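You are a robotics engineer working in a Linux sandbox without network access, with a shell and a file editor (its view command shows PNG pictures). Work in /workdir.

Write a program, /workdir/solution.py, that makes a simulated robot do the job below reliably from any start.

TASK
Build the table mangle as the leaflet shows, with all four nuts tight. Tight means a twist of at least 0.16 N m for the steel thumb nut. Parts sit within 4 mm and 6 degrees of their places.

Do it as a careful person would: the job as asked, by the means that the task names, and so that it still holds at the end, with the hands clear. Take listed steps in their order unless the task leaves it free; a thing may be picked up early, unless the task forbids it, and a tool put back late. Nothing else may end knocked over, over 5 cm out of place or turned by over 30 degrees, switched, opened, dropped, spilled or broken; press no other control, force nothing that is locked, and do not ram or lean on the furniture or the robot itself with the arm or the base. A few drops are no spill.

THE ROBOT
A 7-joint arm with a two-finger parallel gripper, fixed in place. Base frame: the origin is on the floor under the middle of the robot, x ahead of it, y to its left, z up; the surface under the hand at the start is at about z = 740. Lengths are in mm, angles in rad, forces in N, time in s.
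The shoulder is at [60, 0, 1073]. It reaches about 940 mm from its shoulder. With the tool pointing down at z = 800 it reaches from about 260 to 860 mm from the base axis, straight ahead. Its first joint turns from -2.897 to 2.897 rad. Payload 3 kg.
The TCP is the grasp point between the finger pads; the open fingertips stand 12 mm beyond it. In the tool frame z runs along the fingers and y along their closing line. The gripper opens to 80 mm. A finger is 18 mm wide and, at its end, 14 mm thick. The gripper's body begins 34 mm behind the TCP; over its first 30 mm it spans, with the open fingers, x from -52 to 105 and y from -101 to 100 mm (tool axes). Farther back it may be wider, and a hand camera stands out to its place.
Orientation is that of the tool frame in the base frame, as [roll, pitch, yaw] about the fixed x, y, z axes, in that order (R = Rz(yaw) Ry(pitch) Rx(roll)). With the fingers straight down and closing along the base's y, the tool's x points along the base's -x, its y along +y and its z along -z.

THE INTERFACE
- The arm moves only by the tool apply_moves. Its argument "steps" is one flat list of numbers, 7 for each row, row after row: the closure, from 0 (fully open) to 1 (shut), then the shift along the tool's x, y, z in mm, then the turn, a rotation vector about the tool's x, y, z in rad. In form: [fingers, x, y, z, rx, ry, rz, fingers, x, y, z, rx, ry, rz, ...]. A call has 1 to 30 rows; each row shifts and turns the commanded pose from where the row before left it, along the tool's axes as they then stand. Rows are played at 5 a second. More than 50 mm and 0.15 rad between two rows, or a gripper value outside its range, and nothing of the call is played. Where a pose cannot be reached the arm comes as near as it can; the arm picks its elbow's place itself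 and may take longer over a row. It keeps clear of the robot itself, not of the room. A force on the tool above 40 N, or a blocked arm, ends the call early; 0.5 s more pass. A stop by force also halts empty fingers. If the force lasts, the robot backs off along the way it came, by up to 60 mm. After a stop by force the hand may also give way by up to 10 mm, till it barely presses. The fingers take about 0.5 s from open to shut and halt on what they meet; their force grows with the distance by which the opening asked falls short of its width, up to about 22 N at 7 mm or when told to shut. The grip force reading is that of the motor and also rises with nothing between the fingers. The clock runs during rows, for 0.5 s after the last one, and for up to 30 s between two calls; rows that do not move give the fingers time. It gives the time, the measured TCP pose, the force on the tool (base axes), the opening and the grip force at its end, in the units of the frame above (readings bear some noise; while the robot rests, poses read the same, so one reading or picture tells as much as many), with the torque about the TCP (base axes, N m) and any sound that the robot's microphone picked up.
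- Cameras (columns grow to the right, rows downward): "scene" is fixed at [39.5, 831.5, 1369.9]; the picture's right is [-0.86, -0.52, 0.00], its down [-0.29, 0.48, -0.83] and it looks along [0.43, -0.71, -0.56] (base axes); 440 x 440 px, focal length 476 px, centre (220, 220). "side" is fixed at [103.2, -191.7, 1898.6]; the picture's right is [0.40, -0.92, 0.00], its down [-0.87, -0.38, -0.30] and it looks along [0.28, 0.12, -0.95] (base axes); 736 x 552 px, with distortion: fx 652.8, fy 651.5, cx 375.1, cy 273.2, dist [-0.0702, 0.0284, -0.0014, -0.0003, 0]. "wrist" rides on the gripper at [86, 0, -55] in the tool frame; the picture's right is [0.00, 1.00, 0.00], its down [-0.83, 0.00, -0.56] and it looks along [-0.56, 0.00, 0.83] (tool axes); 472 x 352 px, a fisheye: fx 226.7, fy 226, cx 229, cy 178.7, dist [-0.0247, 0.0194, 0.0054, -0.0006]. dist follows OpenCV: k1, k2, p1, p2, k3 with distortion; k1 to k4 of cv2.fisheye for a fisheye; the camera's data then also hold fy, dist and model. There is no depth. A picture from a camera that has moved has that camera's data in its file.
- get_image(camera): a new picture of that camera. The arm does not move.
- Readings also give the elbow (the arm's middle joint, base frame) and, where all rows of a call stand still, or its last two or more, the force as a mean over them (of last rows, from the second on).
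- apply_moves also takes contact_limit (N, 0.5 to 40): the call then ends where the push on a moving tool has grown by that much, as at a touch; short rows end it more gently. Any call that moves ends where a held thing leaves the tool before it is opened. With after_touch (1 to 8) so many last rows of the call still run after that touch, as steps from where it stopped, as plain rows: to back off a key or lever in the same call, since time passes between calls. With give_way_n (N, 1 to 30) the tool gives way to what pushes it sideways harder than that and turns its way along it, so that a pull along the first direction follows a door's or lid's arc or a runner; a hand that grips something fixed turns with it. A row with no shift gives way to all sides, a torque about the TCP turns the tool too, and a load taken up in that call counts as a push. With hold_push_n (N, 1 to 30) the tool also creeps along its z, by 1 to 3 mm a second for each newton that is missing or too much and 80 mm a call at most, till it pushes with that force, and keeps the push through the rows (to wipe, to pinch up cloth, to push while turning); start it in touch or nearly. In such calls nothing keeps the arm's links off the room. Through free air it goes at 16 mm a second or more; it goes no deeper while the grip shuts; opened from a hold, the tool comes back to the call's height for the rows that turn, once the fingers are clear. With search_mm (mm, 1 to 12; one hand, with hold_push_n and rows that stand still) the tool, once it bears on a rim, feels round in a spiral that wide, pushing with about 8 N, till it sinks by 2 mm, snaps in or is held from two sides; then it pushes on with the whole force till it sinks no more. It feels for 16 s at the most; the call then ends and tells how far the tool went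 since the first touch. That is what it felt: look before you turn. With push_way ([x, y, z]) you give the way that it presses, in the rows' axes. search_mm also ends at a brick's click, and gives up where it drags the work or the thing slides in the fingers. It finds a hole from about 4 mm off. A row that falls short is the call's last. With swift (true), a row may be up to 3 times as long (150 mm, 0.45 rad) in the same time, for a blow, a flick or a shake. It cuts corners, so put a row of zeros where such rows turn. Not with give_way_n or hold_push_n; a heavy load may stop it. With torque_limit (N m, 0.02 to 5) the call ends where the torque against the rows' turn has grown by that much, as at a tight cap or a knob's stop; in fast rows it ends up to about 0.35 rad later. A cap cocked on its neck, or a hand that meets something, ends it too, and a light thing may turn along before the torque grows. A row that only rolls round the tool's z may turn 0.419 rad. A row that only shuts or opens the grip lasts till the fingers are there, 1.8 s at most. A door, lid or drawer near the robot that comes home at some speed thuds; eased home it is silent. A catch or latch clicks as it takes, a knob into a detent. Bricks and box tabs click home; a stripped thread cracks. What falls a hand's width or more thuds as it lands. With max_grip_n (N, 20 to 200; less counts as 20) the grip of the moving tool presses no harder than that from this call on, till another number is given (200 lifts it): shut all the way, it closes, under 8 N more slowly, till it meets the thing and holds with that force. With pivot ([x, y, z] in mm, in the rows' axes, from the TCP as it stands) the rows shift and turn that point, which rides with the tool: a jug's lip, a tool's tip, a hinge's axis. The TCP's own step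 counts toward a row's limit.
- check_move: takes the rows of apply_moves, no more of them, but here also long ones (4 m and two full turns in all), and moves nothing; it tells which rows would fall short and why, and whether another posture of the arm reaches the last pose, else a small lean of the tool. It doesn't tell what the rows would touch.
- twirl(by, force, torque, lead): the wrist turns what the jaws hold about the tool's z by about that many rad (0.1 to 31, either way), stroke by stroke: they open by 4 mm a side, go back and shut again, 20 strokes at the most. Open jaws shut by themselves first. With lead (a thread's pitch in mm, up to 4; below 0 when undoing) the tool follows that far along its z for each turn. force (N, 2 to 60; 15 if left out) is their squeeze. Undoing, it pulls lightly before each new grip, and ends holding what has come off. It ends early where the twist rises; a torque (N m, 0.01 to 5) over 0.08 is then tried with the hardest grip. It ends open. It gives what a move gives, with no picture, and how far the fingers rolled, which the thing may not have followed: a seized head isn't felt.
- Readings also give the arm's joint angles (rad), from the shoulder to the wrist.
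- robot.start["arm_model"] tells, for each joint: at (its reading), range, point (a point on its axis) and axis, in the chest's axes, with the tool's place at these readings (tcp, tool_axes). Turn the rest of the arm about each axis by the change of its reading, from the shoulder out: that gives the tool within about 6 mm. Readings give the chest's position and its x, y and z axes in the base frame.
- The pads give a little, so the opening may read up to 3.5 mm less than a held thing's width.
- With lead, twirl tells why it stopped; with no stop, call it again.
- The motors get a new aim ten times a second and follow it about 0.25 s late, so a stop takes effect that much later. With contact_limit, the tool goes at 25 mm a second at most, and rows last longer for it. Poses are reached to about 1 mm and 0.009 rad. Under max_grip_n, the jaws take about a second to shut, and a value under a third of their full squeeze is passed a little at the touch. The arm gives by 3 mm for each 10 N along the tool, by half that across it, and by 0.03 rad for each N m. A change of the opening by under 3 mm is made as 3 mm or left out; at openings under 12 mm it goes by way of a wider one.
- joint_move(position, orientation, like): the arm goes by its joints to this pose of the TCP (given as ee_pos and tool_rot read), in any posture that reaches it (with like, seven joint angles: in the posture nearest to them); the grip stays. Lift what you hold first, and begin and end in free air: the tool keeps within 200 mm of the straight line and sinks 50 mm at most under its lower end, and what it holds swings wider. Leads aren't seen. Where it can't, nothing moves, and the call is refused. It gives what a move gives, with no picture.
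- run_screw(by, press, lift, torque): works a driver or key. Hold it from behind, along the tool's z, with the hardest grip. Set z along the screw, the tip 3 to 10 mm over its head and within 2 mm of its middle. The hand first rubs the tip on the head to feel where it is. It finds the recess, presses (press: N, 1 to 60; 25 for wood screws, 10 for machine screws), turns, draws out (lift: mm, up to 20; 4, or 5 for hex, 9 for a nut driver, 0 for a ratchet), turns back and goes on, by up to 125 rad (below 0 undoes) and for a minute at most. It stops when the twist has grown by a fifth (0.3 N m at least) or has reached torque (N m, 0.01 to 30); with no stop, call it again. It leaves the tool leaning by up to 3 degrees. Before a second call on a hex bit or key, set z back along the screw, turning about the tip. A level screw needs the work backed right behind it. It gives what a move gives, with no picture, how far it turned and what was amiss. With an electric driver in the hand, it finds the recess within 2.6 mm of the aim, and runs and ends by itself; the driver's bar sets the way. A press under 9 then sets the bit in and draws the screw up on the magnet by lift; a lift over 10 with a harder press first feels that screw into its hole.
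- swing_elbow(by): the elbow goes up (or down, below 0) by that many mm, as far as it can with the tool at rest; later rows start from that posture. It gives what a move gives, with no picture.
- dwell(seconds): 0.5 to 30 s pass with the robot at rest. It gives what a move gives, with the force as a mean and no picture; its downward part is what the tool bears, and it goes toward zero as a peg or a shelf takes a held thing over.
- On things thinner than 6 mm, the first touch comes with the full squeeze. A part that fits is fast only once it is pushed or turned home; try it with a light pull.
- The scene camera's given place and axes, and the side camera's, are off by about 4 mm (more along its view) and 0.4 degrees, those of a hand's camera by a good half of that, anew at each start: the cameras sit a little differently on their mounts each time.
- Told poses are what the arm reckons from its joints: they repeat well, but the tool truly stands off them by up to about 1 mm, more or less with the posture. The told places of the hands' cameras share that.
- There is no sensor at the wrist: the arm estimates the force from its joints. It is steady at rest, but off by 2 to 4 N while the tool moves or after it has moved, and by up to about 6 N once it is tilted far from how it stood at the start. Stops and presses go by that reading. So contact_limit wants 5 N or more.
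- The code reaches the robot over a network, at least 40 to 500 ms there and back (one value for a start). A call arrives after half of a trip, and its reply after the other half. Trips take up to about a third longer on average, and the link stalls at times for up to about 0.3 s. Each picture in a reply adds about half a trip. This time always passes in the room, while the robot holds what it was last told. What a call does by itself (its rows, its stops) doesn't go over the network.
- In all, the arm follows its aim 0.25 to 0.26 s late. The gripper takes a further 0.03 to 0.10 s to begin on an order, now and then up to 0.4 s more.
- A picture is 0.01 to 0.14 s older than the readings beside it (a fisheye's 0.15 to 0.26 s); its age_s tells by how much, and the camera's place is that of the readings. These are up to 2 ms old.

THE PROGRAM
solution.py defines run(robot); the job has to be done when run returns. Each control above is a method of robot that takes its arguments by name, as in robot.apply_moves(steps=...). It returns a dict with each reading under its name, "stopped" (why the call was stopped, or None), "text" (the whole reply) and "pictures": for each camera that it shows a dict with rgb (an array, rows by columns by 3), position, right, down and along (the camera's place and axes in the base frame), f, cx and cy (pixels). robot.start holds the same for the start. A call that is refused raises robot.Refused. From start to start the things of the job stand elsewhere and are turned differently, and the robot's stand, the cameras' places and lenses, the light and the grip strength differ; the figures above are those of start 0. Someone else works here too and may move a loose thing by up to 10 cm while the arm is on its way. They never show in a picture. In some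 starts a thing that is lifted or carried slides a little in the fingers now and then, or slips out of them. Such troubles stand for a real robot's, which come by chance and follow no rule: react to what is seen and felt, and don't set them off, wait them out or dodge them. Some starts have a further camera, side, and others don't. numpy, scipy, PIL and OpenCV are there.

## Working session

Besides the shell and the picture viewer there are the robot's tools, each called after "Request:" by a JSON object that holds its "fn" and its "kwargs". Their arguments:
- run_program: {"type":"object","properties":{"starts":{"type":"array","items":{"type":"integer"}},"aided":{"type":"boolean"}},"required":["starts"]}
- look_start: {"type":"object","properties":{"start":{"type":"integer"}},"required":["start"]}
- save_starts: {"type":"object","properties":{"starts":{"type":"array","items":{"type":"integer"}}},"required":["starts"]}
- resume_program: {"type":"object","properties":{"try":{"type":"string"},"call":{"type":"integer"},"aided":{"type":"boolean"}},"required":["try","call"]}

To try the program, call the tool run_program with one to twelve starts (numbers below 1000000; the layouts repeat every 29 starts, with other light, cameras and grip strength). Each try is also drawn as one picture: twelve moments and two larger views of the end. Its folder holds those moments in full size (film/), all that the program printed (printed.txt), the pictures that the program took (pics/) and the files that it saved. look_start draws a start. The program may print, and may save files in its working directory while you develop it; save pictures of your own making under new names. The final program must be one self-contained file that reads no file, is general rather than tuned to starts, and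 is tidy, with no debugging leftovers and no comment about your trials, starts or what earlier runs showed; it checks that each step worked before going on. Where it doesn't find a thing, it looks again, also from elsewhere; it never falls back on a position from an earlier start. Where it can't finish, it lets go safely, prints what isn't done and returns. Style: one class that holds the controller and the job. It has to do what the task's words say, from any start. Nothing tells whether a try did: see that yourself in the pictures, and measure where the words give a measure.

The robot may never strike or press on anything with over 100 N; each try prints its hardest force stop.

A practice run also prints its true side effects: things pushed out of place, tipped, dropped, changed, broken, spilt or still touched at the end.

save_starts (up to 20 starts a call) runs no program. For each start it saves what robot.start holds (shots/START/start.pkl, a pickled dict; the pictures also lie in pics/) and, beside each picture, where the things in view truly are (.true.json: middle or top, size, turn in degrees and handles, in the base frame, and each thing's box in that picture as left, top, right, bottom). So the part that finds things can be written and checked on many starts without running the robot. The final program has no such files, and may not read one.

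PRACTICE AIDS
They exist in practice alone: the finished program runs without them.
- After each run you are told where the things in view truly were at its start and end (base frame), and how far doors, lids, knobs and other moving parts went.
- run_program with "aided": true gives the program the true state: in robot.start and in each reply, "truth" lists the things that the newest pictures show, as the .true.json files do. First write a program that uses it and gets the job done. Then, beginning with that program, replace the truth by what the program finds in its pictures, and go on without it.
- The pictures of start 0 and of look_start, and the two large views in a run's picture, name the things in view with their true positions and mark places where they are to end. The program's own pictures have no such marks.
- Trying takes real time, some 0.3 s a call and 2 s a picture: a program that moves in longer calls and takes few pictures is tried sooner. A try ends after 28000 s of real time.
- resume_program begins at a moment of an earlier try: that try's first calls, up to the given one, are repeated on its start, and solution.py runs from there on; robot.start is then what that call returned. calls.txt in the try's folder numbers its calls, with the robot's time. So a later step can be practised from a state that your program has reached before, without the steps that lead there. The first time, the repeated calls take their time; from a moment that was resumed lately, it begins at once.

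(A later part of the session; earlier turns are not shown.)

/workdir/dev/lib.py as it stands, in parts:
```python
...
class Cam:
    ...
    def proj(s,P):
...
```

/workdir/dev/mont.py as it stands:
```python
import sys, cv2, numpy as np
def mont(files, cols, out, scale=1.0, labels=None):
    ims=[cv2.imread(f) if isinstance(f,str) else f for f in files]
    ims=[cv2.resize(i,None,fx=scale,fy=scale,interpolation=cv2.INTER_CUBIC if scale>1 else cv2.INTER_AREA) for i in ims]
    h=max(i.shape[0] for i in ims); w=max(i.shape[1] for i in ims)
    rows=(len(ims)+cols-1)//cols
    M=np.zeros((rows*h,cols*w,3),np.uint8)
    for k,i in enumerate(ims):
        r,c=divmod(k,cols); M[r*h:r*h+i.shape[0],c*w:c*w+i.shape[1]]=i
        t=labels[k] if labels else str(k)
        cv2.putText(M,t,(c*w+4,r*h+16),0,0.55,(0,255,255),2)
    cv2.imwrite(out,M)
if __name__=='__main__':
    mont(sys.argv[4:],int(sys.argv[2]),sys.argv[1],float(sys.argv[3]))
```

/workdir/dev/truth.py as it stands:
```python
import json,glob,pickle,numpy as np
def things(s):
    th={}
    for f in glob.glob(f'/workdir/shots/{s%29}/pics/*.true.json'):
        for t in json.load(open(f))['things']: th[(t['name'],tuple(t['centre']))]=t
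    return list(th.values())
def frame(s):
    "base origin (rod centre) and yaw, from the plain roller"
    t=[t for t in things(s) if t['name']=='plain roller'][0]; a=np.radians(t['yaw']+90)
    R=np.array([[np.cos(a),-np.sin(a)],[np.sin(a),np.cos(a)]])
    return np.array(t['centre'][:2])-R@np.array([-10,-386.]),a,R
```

View /workdir/view/a.png

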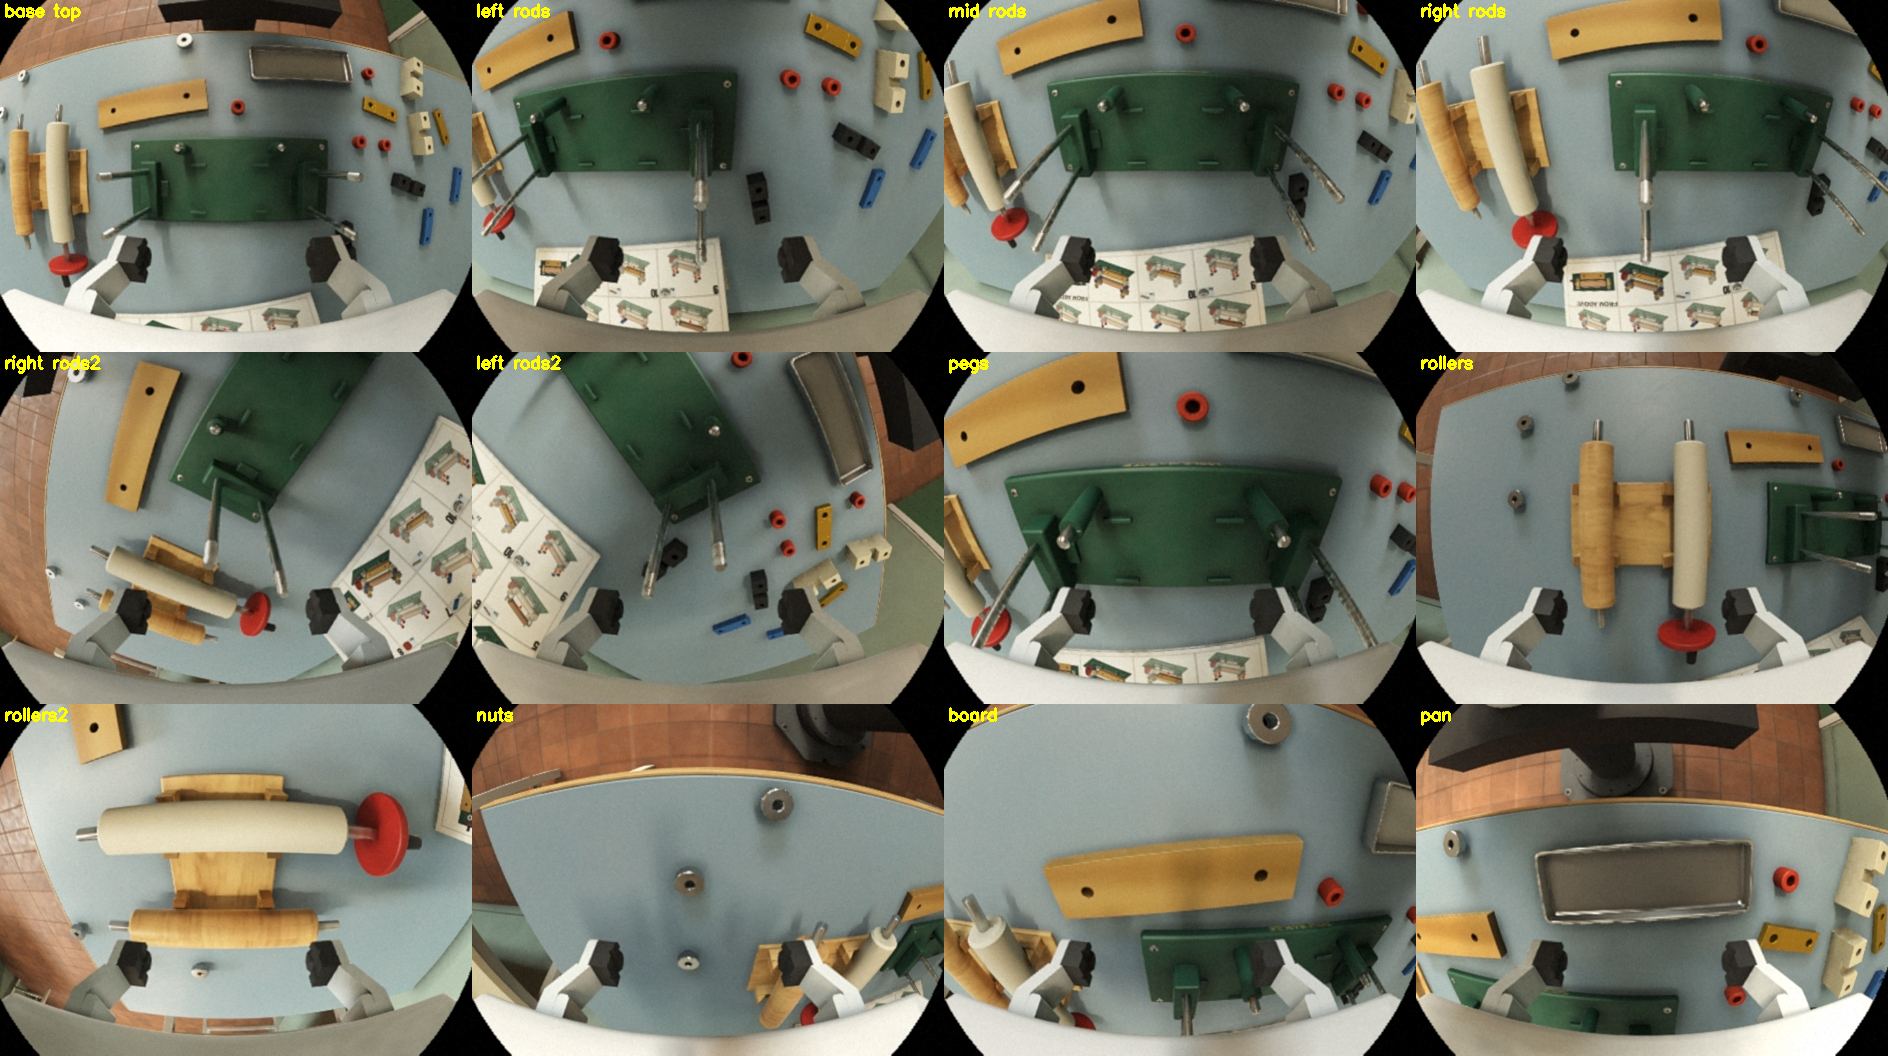

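```bash
cd /workdir; python -c "
import sys; sys.path.insert(0,'dev')
from lib import *
from mont import mont
L=pickle.load(open('runs/008_start0/log.pkl','rb'))
print([(i,l['tag']) for i,l in enumerate(L)])
sel=[l for l in L if l['tag'] in ('black1 over','black1 up','black1 above','cream1 over','cream1 above','pad1 above','buf0 above','bridge1 above','nut over','nut above','crank above','pan above')]
mont([l['pic']['rgb'][40:320,96:376,::-1].copy() for l in sel],4,'view/a.png',1.7,[l['tag'] for l in sel])
"
```

```text
[(0, 'pan over'), (1, 'pan grip'), (2, 'pan above'), (3, 'pan in'), (4, 'pan done'), (5, 'black1 over'), (6, 'black1 grip'), (7, 'black1 up'), (8, 'black1 above'), (9, 'black1 in'), (10, 'black1 done'), (11, 'black2 over'), (12, 'black2 grip'), (13, 'black2 up'), (14, 'black2 above'), (15, 'black2 in'), (16, 'black2 done'), (17, 'crank over'), (18, 'crank grip'), (19, 'crank up'), (20, 'crank above'), (21, 'crank in'), (22, 'crank done'), (23, 'cream1 over'), (24, 'cream1 grip'), (25, 'cream1 up'), (26, 'cream1 above'), (27, 'cream1 in'), (28, 'cream1 done'), (29, 'cream2 over'), (30, 'cream2 grip'), (31, 'cream2 up'), (32, 'cream2 above'), (33, 'cream2 in'), (34, 'cream2 done'), (35, 'plain over'), (36, 'plain grip'), (37, 'plain up'), (38, 'plain above'), (39, 'plain in'), (40, 'plain done'), (41, 'pad1 over'), (42, 'pad1 grip'), (43, 'pad1 up'), (44, 'pad1 above'), (45, 'pad1 in'), (46, 'pad1 done'), (47, 'pad2 over'), (48, 'pad2 grip'), (49, 'pad2 up'), (50, 'pad2 above'), (51, 'pad2 in'), (52, 'pad2 done'), (53, 'buf0 over'), (54, 'buf0 grip'), (55, 'buf0 up'), (56, 'buf0 above'), (57, 'buf0 in'), (58, 'buf0 done'), (59, 'buf1 over'), (60, 'buf1 grip'), (61, 'buf1 up'), (62, 'buf1 above'), (63, 'buf1 in'), (64, 'buf1 done'), (65, 'buf2 over'), (66,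 'buf2 grip'), (67, 'buf2 up'), (68, 'buf2 above'), (69, 'buf2 in'), (70, 'buf2 done'), (71, 'buf3 over'), (72, 'buf3 grip'), (73, 'buf3 up'), (74, 'buf3 above'), (75, 'buf3 in'), (76, 'buf3 done'), (77, 'bridge1 over'), (78, 'bridge1 grip'), (79, 'bridge1 up'), (80, 'bridge1 above'), (81, 'bridge1 in'), (82, 'bridge1 done'), (83, 'bridge2 over'), (84, 'bridge2 grip'), (85, 'bridge2 up'), (86, 'bridge2 above'), (87, 'bridge2 in'), (88, 'bridge2 done'), (89, 'nut over'), (90, 'nut grip'), (91, 'nut up'), (92, 'nut above')]
```

View /workdir/view/a.png

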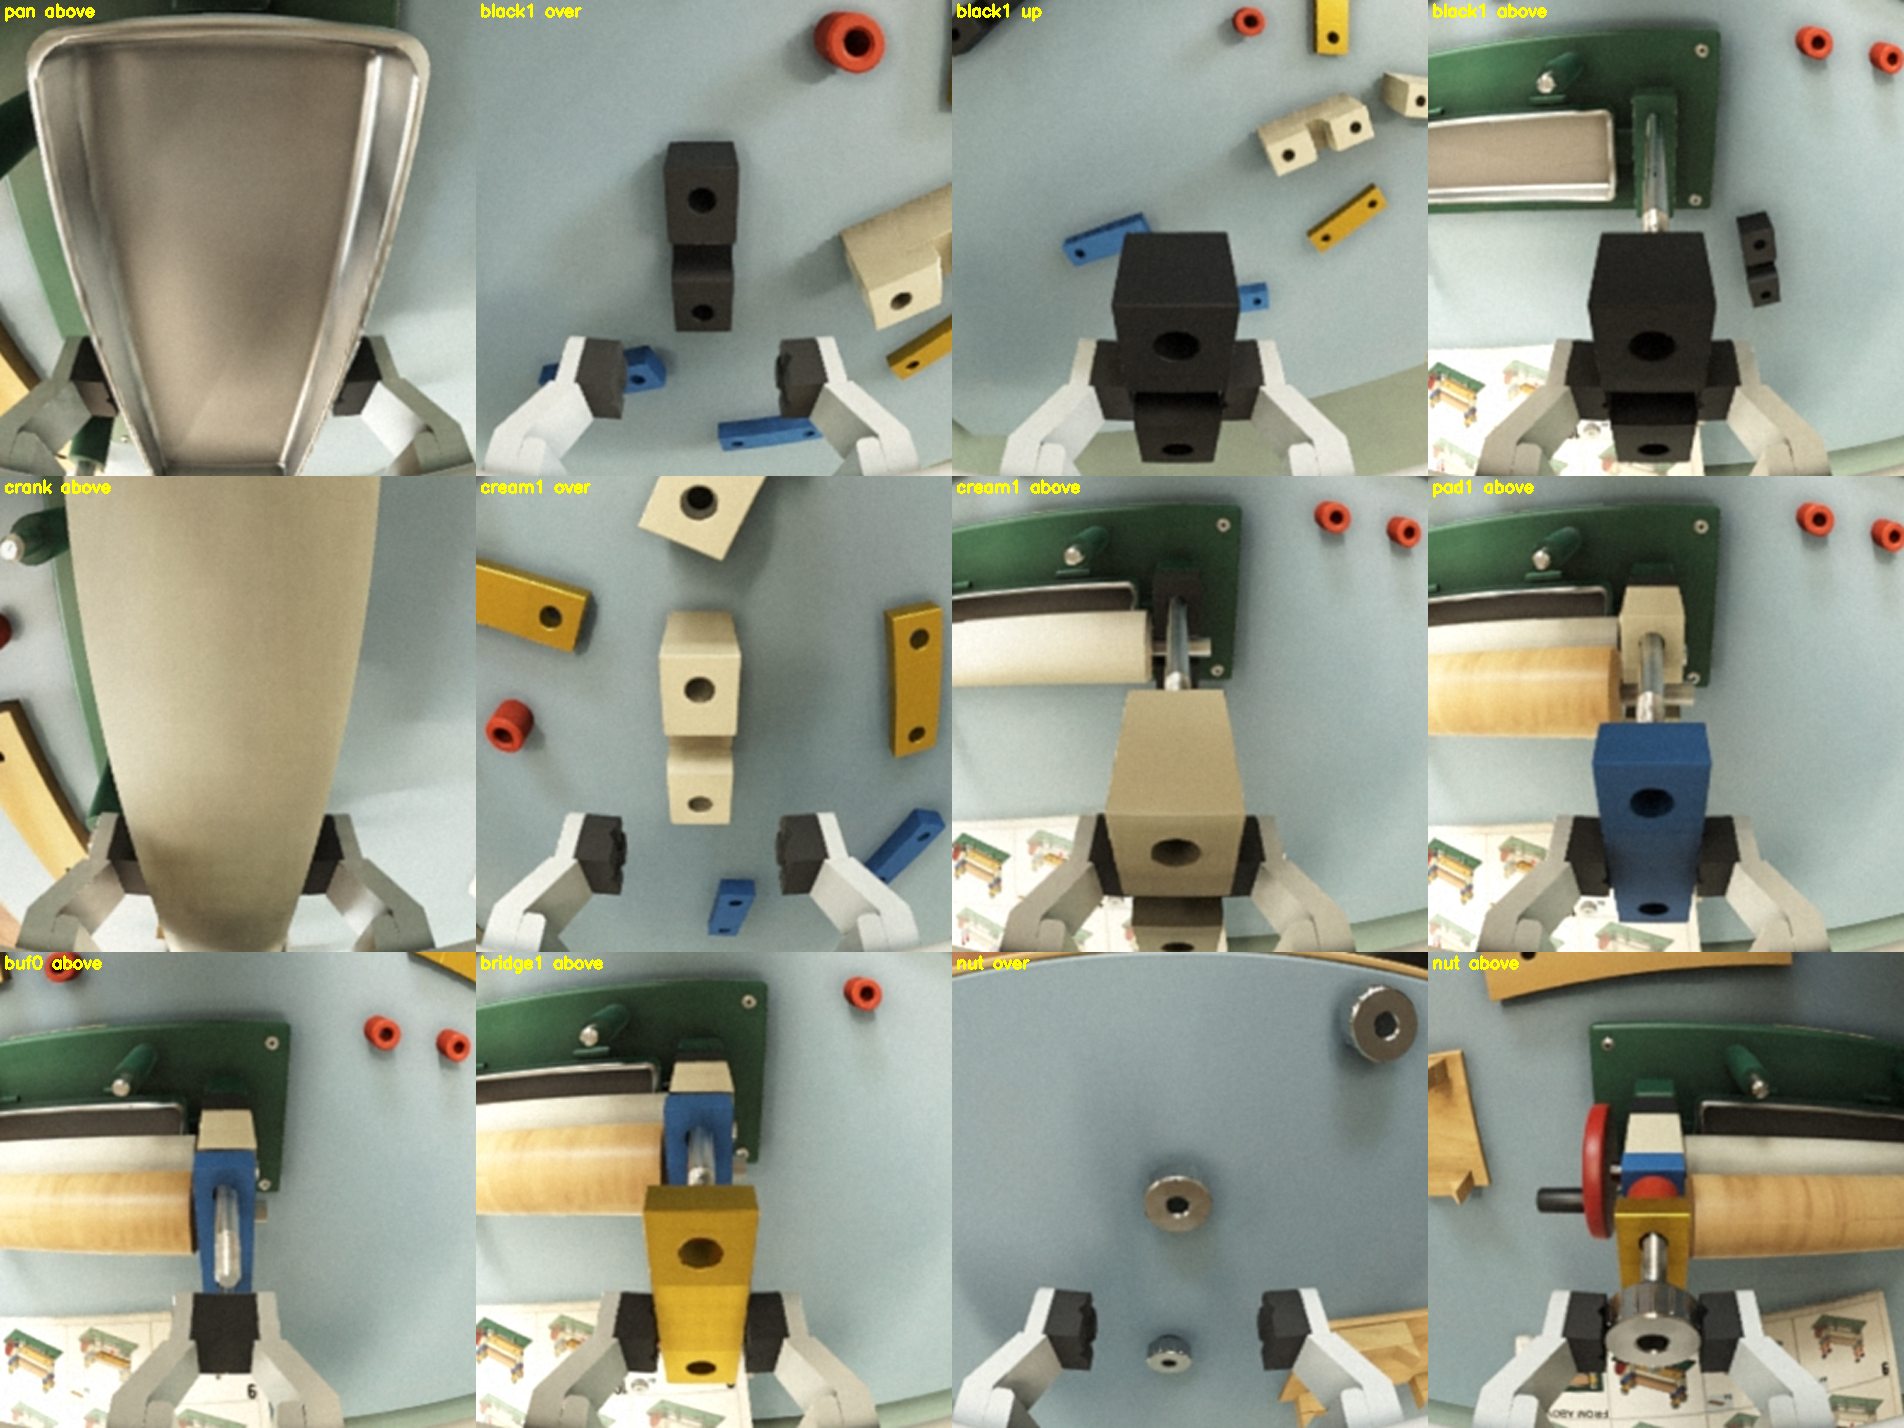

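```bash
cd /workdir
python -c "import matplotlib; print(matplotlib.__version__)"
cat > dev/colstat.py <<'EOF'
import sys; sys.path.insert(0,'/workdir/dev')
from lib import *
import truth
rows={}
for s in range(29):
    S=pickle.load(open(f'shots/{s}/start.pkl','rb')); o,a,R=truth.frame(s)
    for cn in ['wrist','scene']:
        c=Cam(S['pictures'][cn]); im=cv2.GaussianBlur(c.rgb.astype(np.float32),(0,0),0.7)
        def px(P):
            uv=c.proj(np.array(P,float)); q=(np.array(P)-c.pos)@c.R[2]
            ok=(q>0)&(uv[:,0]>40)&(uv[:,0]<im.shape[1]-40)&(uv[:,1]>3)&(uv[:,1]<(235 if cn=='wrist' else 435))
            return im[uv[ok,1].round().astype(int),uv[ok,0].round().astype(int)]
        g=np.array([[*(o+R@[x,y]),740] for x in range(-220,180,15) for y in range(-500,500,15)])
        tab=np.median(px(g),0); rows.setdefault((cn,'TABLE'),[]).append(np.r_[np.log(tab[0]/tab[1]),np.log(tab[2]/tab[1]),tab[1]])
        def add(k,P):
            v=px(P)
            if len(v)<len(P): return
            v=np.log((np.median(v,0)+4)/(tab+4)); rows.setdefault((cn,k),[]).append([v[0]-v[1],v[2]-v[1],v[1]])
        add('base',[[*(o+R@[x,y]),752] for x in (-20,0,20) for y in (-70,-20,20,70)])
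        for t in truth.things(s):
            if t['name']=='red buffer': P=[[t['centre'][0]+7.5*np.cos(k),t['centre'][1]+7.5*np.sin(k),758] for k in range(6)]
            else:
                y=np.radians(t['yaw']+(0 if t['name'] in('drip pan','feed board') or 'roller' in t['name'] else 90))
                if 'roller' in t['name']: y+=np.pi/2; z=800
                else: z=742 if t['name']=='drip pan' else t['foot_top_z'][1]
                P=[[t['centre'][0]+d*np.cos(y),t['centre'][1]+d*np.sin(y),z] for d in (-16,-14,14,16)]
            add(t['name'],P)
for k in sorted(rows):
    v=np.array(rows[k]); print(k,len(v),' r-g',np.percentile(v[:,0],[2,15,50,85,98]),' b-g',np.percentile(v[:,1],[2,15,50,85,98]),' g',np.percentile(v[:,2],[2,15,50,85,98]))
EOF
python dev/colstat.py
```

```text
('scene', 'TABLE') 29  r-g [-0.12 -0.11 -0.07 -0.04 -0.01]  b-g [-0.16 -0.1  -0.05  0.03  0.06]  g [115.79 122.27 135.88 153.95 167.71]
('scene', 'base') 29  r-g [-0.47 -0.43 -0.37 -0.26 -0.2 ]  b-g [-0.28 -0.25 -0.21 -0.18 -0.16]  g [-0.92 -0.68 -0.56 -0.47 -0.4 ]
('scene', 'black bearing') 58  r-g [-0.05 -0.01  0.04  0.06  0.12]  b-g [-0.08 -0.06  0.    0.04  0.11]  g [-1.8  -1.5  -1.09 -0.43 -0.05]
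('scene', 'brass bridge') 58  r-g [-0.01  0.13  0.28  0.34  0.39]  b-g [-1.27 -1.11 -0.7  -0.28  0.02]  g [-0.82 -0.52 -0.27 -0.02  0.04]
('scene', 'crank roller') 29  r-g [0.04 0.07 0.09 0.13 0.35]  b-g [-0.42 -0.15 -0.04 -0.01  0.03]  g [-0.24  0.24  0.42  0.5   0.58]
('scene', 'cream bearing') 58  r-g [0.04 0.08 0.11 0.14 0.17]  b-g [-0.24 -0.2  -0.14 -0.06 -0.01]  g [-0.25  0.    0.2   0.35  0.41]
('scene', 'drip pan') 29  r-g [-0.01  0.07  0.09  0.11  0.14]  b-g [-0.11 -0.09 -0.06 -0.02  0.08]  g [-0.4  -0.34 -0.23 -0.06  0.21]
('scene', 'feed board') 29  r-g [0.14 0.25 0.32 0.36 0.4 ]  b-g [-0.67 -0.63 -0.56 -0.51 -0.28]  g [-0.45 -0.04  0.12  0.24  0.34]
('scene', 'plain roller') 29  r-g [0.   0.15 0.19 0.25 0.35]  b-g [-0.5  -0.38 -0.32 -0.23  0.03]  g [-0.16  0.19  0.3   0.39  0.47]
('scene', 'pressure pad') 57  r-g [-0.52 -0.46 -0.39 -0.11 -0.01]  b-g [0.06 0.15 0.41 0.45 0.52]  g [-1.08 -0.71 -0.45 -0.13  0.05]
('scene', 'red buffer') 116  r-g [-0.02  0.04  0.26  0.93  1.1 ]  b-g [-0.28 -0.19 -0.    0.05  0.08]  g [-1.47 -1.12 -0.42 -0.01  0.09]
('wrist', 'TABLE') 29  r-g [-0.24 -0.13 -0.09 -0.04  0.  ]  b-g [-0.12 -0.08 -0.03  0.03  0.11]  g [101.14 114.35 129.82 175.11 200.84]
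('wrist', 'base') 25  r-g [-0.46 -0.43 -0.37 -0.31 -0.29]  b-g [-0.31 -0.28 -0.26 -0.2  -0.18]  g [-1.14 -0.78 -0.5  -0.41 -0.25]
('wrist', 'black bearing') 44  r-g [0.01 0.05 0.09 0.12 0.17]  b-g [-0.12 -0.08 -0.05  0.01  0.04]  g [-1.47 -1.32 -1.17 -1.03 -0.8 ]
('wrist', 'brass bridge') 40  r-g [0.21 0.33 0.37 0.41 0.44]  b-g [-1.3  -1.26 -1.18 -1.05 -0.33]  g [-0.5  -0.36 -0.24 -0.13  0.01]
('wrist', 'crank roller') 14  r-g [0.05 0.08 0.11 0.14 0.19]  b-g [-0.15 -0.12 -0.06  0.    0.01]  g [0.24 0.32 0.44 0.52 0.61]
('wrist', 'cream bearing') 36  r-g [0.08 0.11 0.14 0.17 0.2 ]  b-g [-0.22 -0.2  -0.17 -0.13 -0.09]  g [0.12 0.17 0.33 0.4  0.51]
('wrist', 'drip pan') 26  r-g [0.06 0.11 0.14 0.18 0.2 ]  b-g [-0.17 -0.15 -0.11 -0.03  0.  ]  g [-0.42 -0.31 -0.18  0.02  0.25]
('wrist', 'feed board') 25  r-g [0.18 0.24 0.31 0.37 0.45]  b-g [-0.68 -0.65 -0.56 -0.48 -0.42]  g [-0.55 -0.02  0.12  0.25  0.35]
('wrist', 'plain roller') 10  r-g [0.13 0.18 0.25 0.29 0.35]  b-g [-0.46 -0.41 -0.35 -0.27 -0.14]  g [0.13 0.21 0.25 0.35 0.46]
('wrist', 'pressure pad') 39  r-g [-0.53 -0.47 -0.43 -0.39 -0.28]  b-g [0.32 0.33 0.39 0.44 0.51]  g [-0.78 -0.63 -0.39 -0.29 -0.13]
('wrist', 'red buffer') 86  r-g [0.14 0.31 0.61 0.8  0.96]  b-g [-0.26 -0.15 -0.09 -0.01  0.07]  g [-1.15 -0.87 -0.59 -0.26 -0.1 ]Traceback (most recent call last):
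  File "<string>", line 1, in <module>
    import matplotlib; print(matplotlib.__version__)
    ^^^^^^^^^^^^^^^^^
ModuleNotFoundError: No module named 'matplotlib'
```

```bash
cd /workdir; python -c "
import sys; sys.path.insert(0,'dev')
from lib import *
for s in (2,4,8,11):
    S=pickle.load(open(f'shots/{s}/start.pkl','rb')); im=S['pictures']['wrist']['rgb']; print(im.dtype,im[200,380],im[140,60],im[345,236],im[320,236], cv2.imread(f'shots/{s}/pics/000_wrist.png')[200,380,::-1])
print({k:v for k,v in S['pictures']['wrist'].items() if k!='rgb'})
"
```

```text
uint8 [122 135 134] [156 169 171] [164 159 146] [49 69 47] [122 135 134]
uint8 [105 119 106] [193 143  75] [165 164 163] [149 163 154] [105 119 106]
uint8 [ 92 119 118] [114 154 181] [148 168 178] [ 90 121 120] [ 92 119 118]
uint8 [ 82  99 107] [116 136 148] [140 147 152] [163 170 167] [ 82  99 107]
{'position': array([ 302.8, -277. , 1139.5]), 'right': array([-0.,  1.,  0.]), 'down': array([ 0.83, -0.  ,  0.56]), 'along': array([ 0.56,  0.  , -0.83]), 'f': 226.7, 'cx': 229.0, 'cy': 178.7, 'fy': 226.0, 'dist': array([-0.02,  0.02,  0.01, -0.  ]), 'model': 'fisheye', 'age_s': 0.175}
```

```bash
mkdir -p /workdir/dev/src; cd /workdir; python -c "
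import pickle
for s in range(0,29,3):
    S=pickle.load(open(f'shots/{s}/start.pkl','rb')); print(S['chest position'],S['arm_model']['point'][0],S['pictures']['wrist']['dist'].tolist(),S['pictures']['wrist']['down'].tolist())
"
python -c "
import sys; sys.path.insert(0,'dev')
from lib import *
from mont import mont
L=pickle.load(open('runs/004_start0/log.pkl','rb')); M=pickle.load(open('runs/008_start0/log.pkl','rb'))
def crop(l,x,y,w=160): return l['pic']['rgb'][y:y+w,x:x+w,::-1].copy()
mont([crop(L[12],160,60),crop(M[23],300,90),crop(L[8],300,60),crop(L[8],60,60),crop(L[8],140,150),crop(M[89],160,110),crop(M[90],160,170),crop(L[11],100,110),crop(L[6],60,120),crop(L[6],170,110),crop(L[4],60,90),crop(M[92],160,170)],4,'view/a.png',3)
"
```

```text
[0.1, -0.0, 1072.9] [60.0, 0.0, 0.0] [-0.0247, 0.0194, 0.0054, -0.0006] [0.8273, 0.0025, 0.5618]
[-0.0, -0.0, 1073.1] [60.0, 0.0, 0.0] [-0.0247, 0.0194, 0.0054, -0.0006] [0.8252, 0.0006, 0.5649]
[-0.1, -0.1, 1073.2] [60.0, 0.0, 0.0] [-0.0247, 0.0194, 0.0054, -0.0006] [0.8259, -0.0004, 0.5637]
[0.0, -0.1, 1072.9] [60.0, 0.0, 0.0] [-0.0247, 0.0194, 0.0054, -0.0006] [0.8274, 0.001, 0.5615]
[0.0, 0.0, 1072.8] [60.0, 0.0, 0.0] [-0.0247, 0.0194, 0.0054, -0.0006] [0.8266, 0.0012, 0.5627]
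[0.0, 0.1, 1073.1] [60.0, 0.0, 0.0] [-0.0247, 0.0194, 0.0054, -0.0006] [0.8263, -0.0033, 0.5631]
[-0.1, -0.1, 1072.9] [60.0, 0.0, 0.0] [-0.0247, 0.0194, 0.0054, -0.0006] [0.8281, -0.0017, 0.5605]
[0.1, -0.1, 1073.0] [60.0, 0.0, 0.0] [-0.0247, 0.0194, 0.0054, -0.0006] [0.8265, -0.0007, 0.5629]
[0.2, 0.1, 1073.0] [60.0, 0.0, 0.0] [-0.0247, 0.0194, 0.0054, -0.0006] [0.8258, 0.0014, 0.5639]
[-0.1, -0.0, 1072.8] [60.0, 0.0, 0.0] [-0.0247, 0.0194, 0.0054, -0.0006] [0.8262, 0.0024, 0.5634]
```

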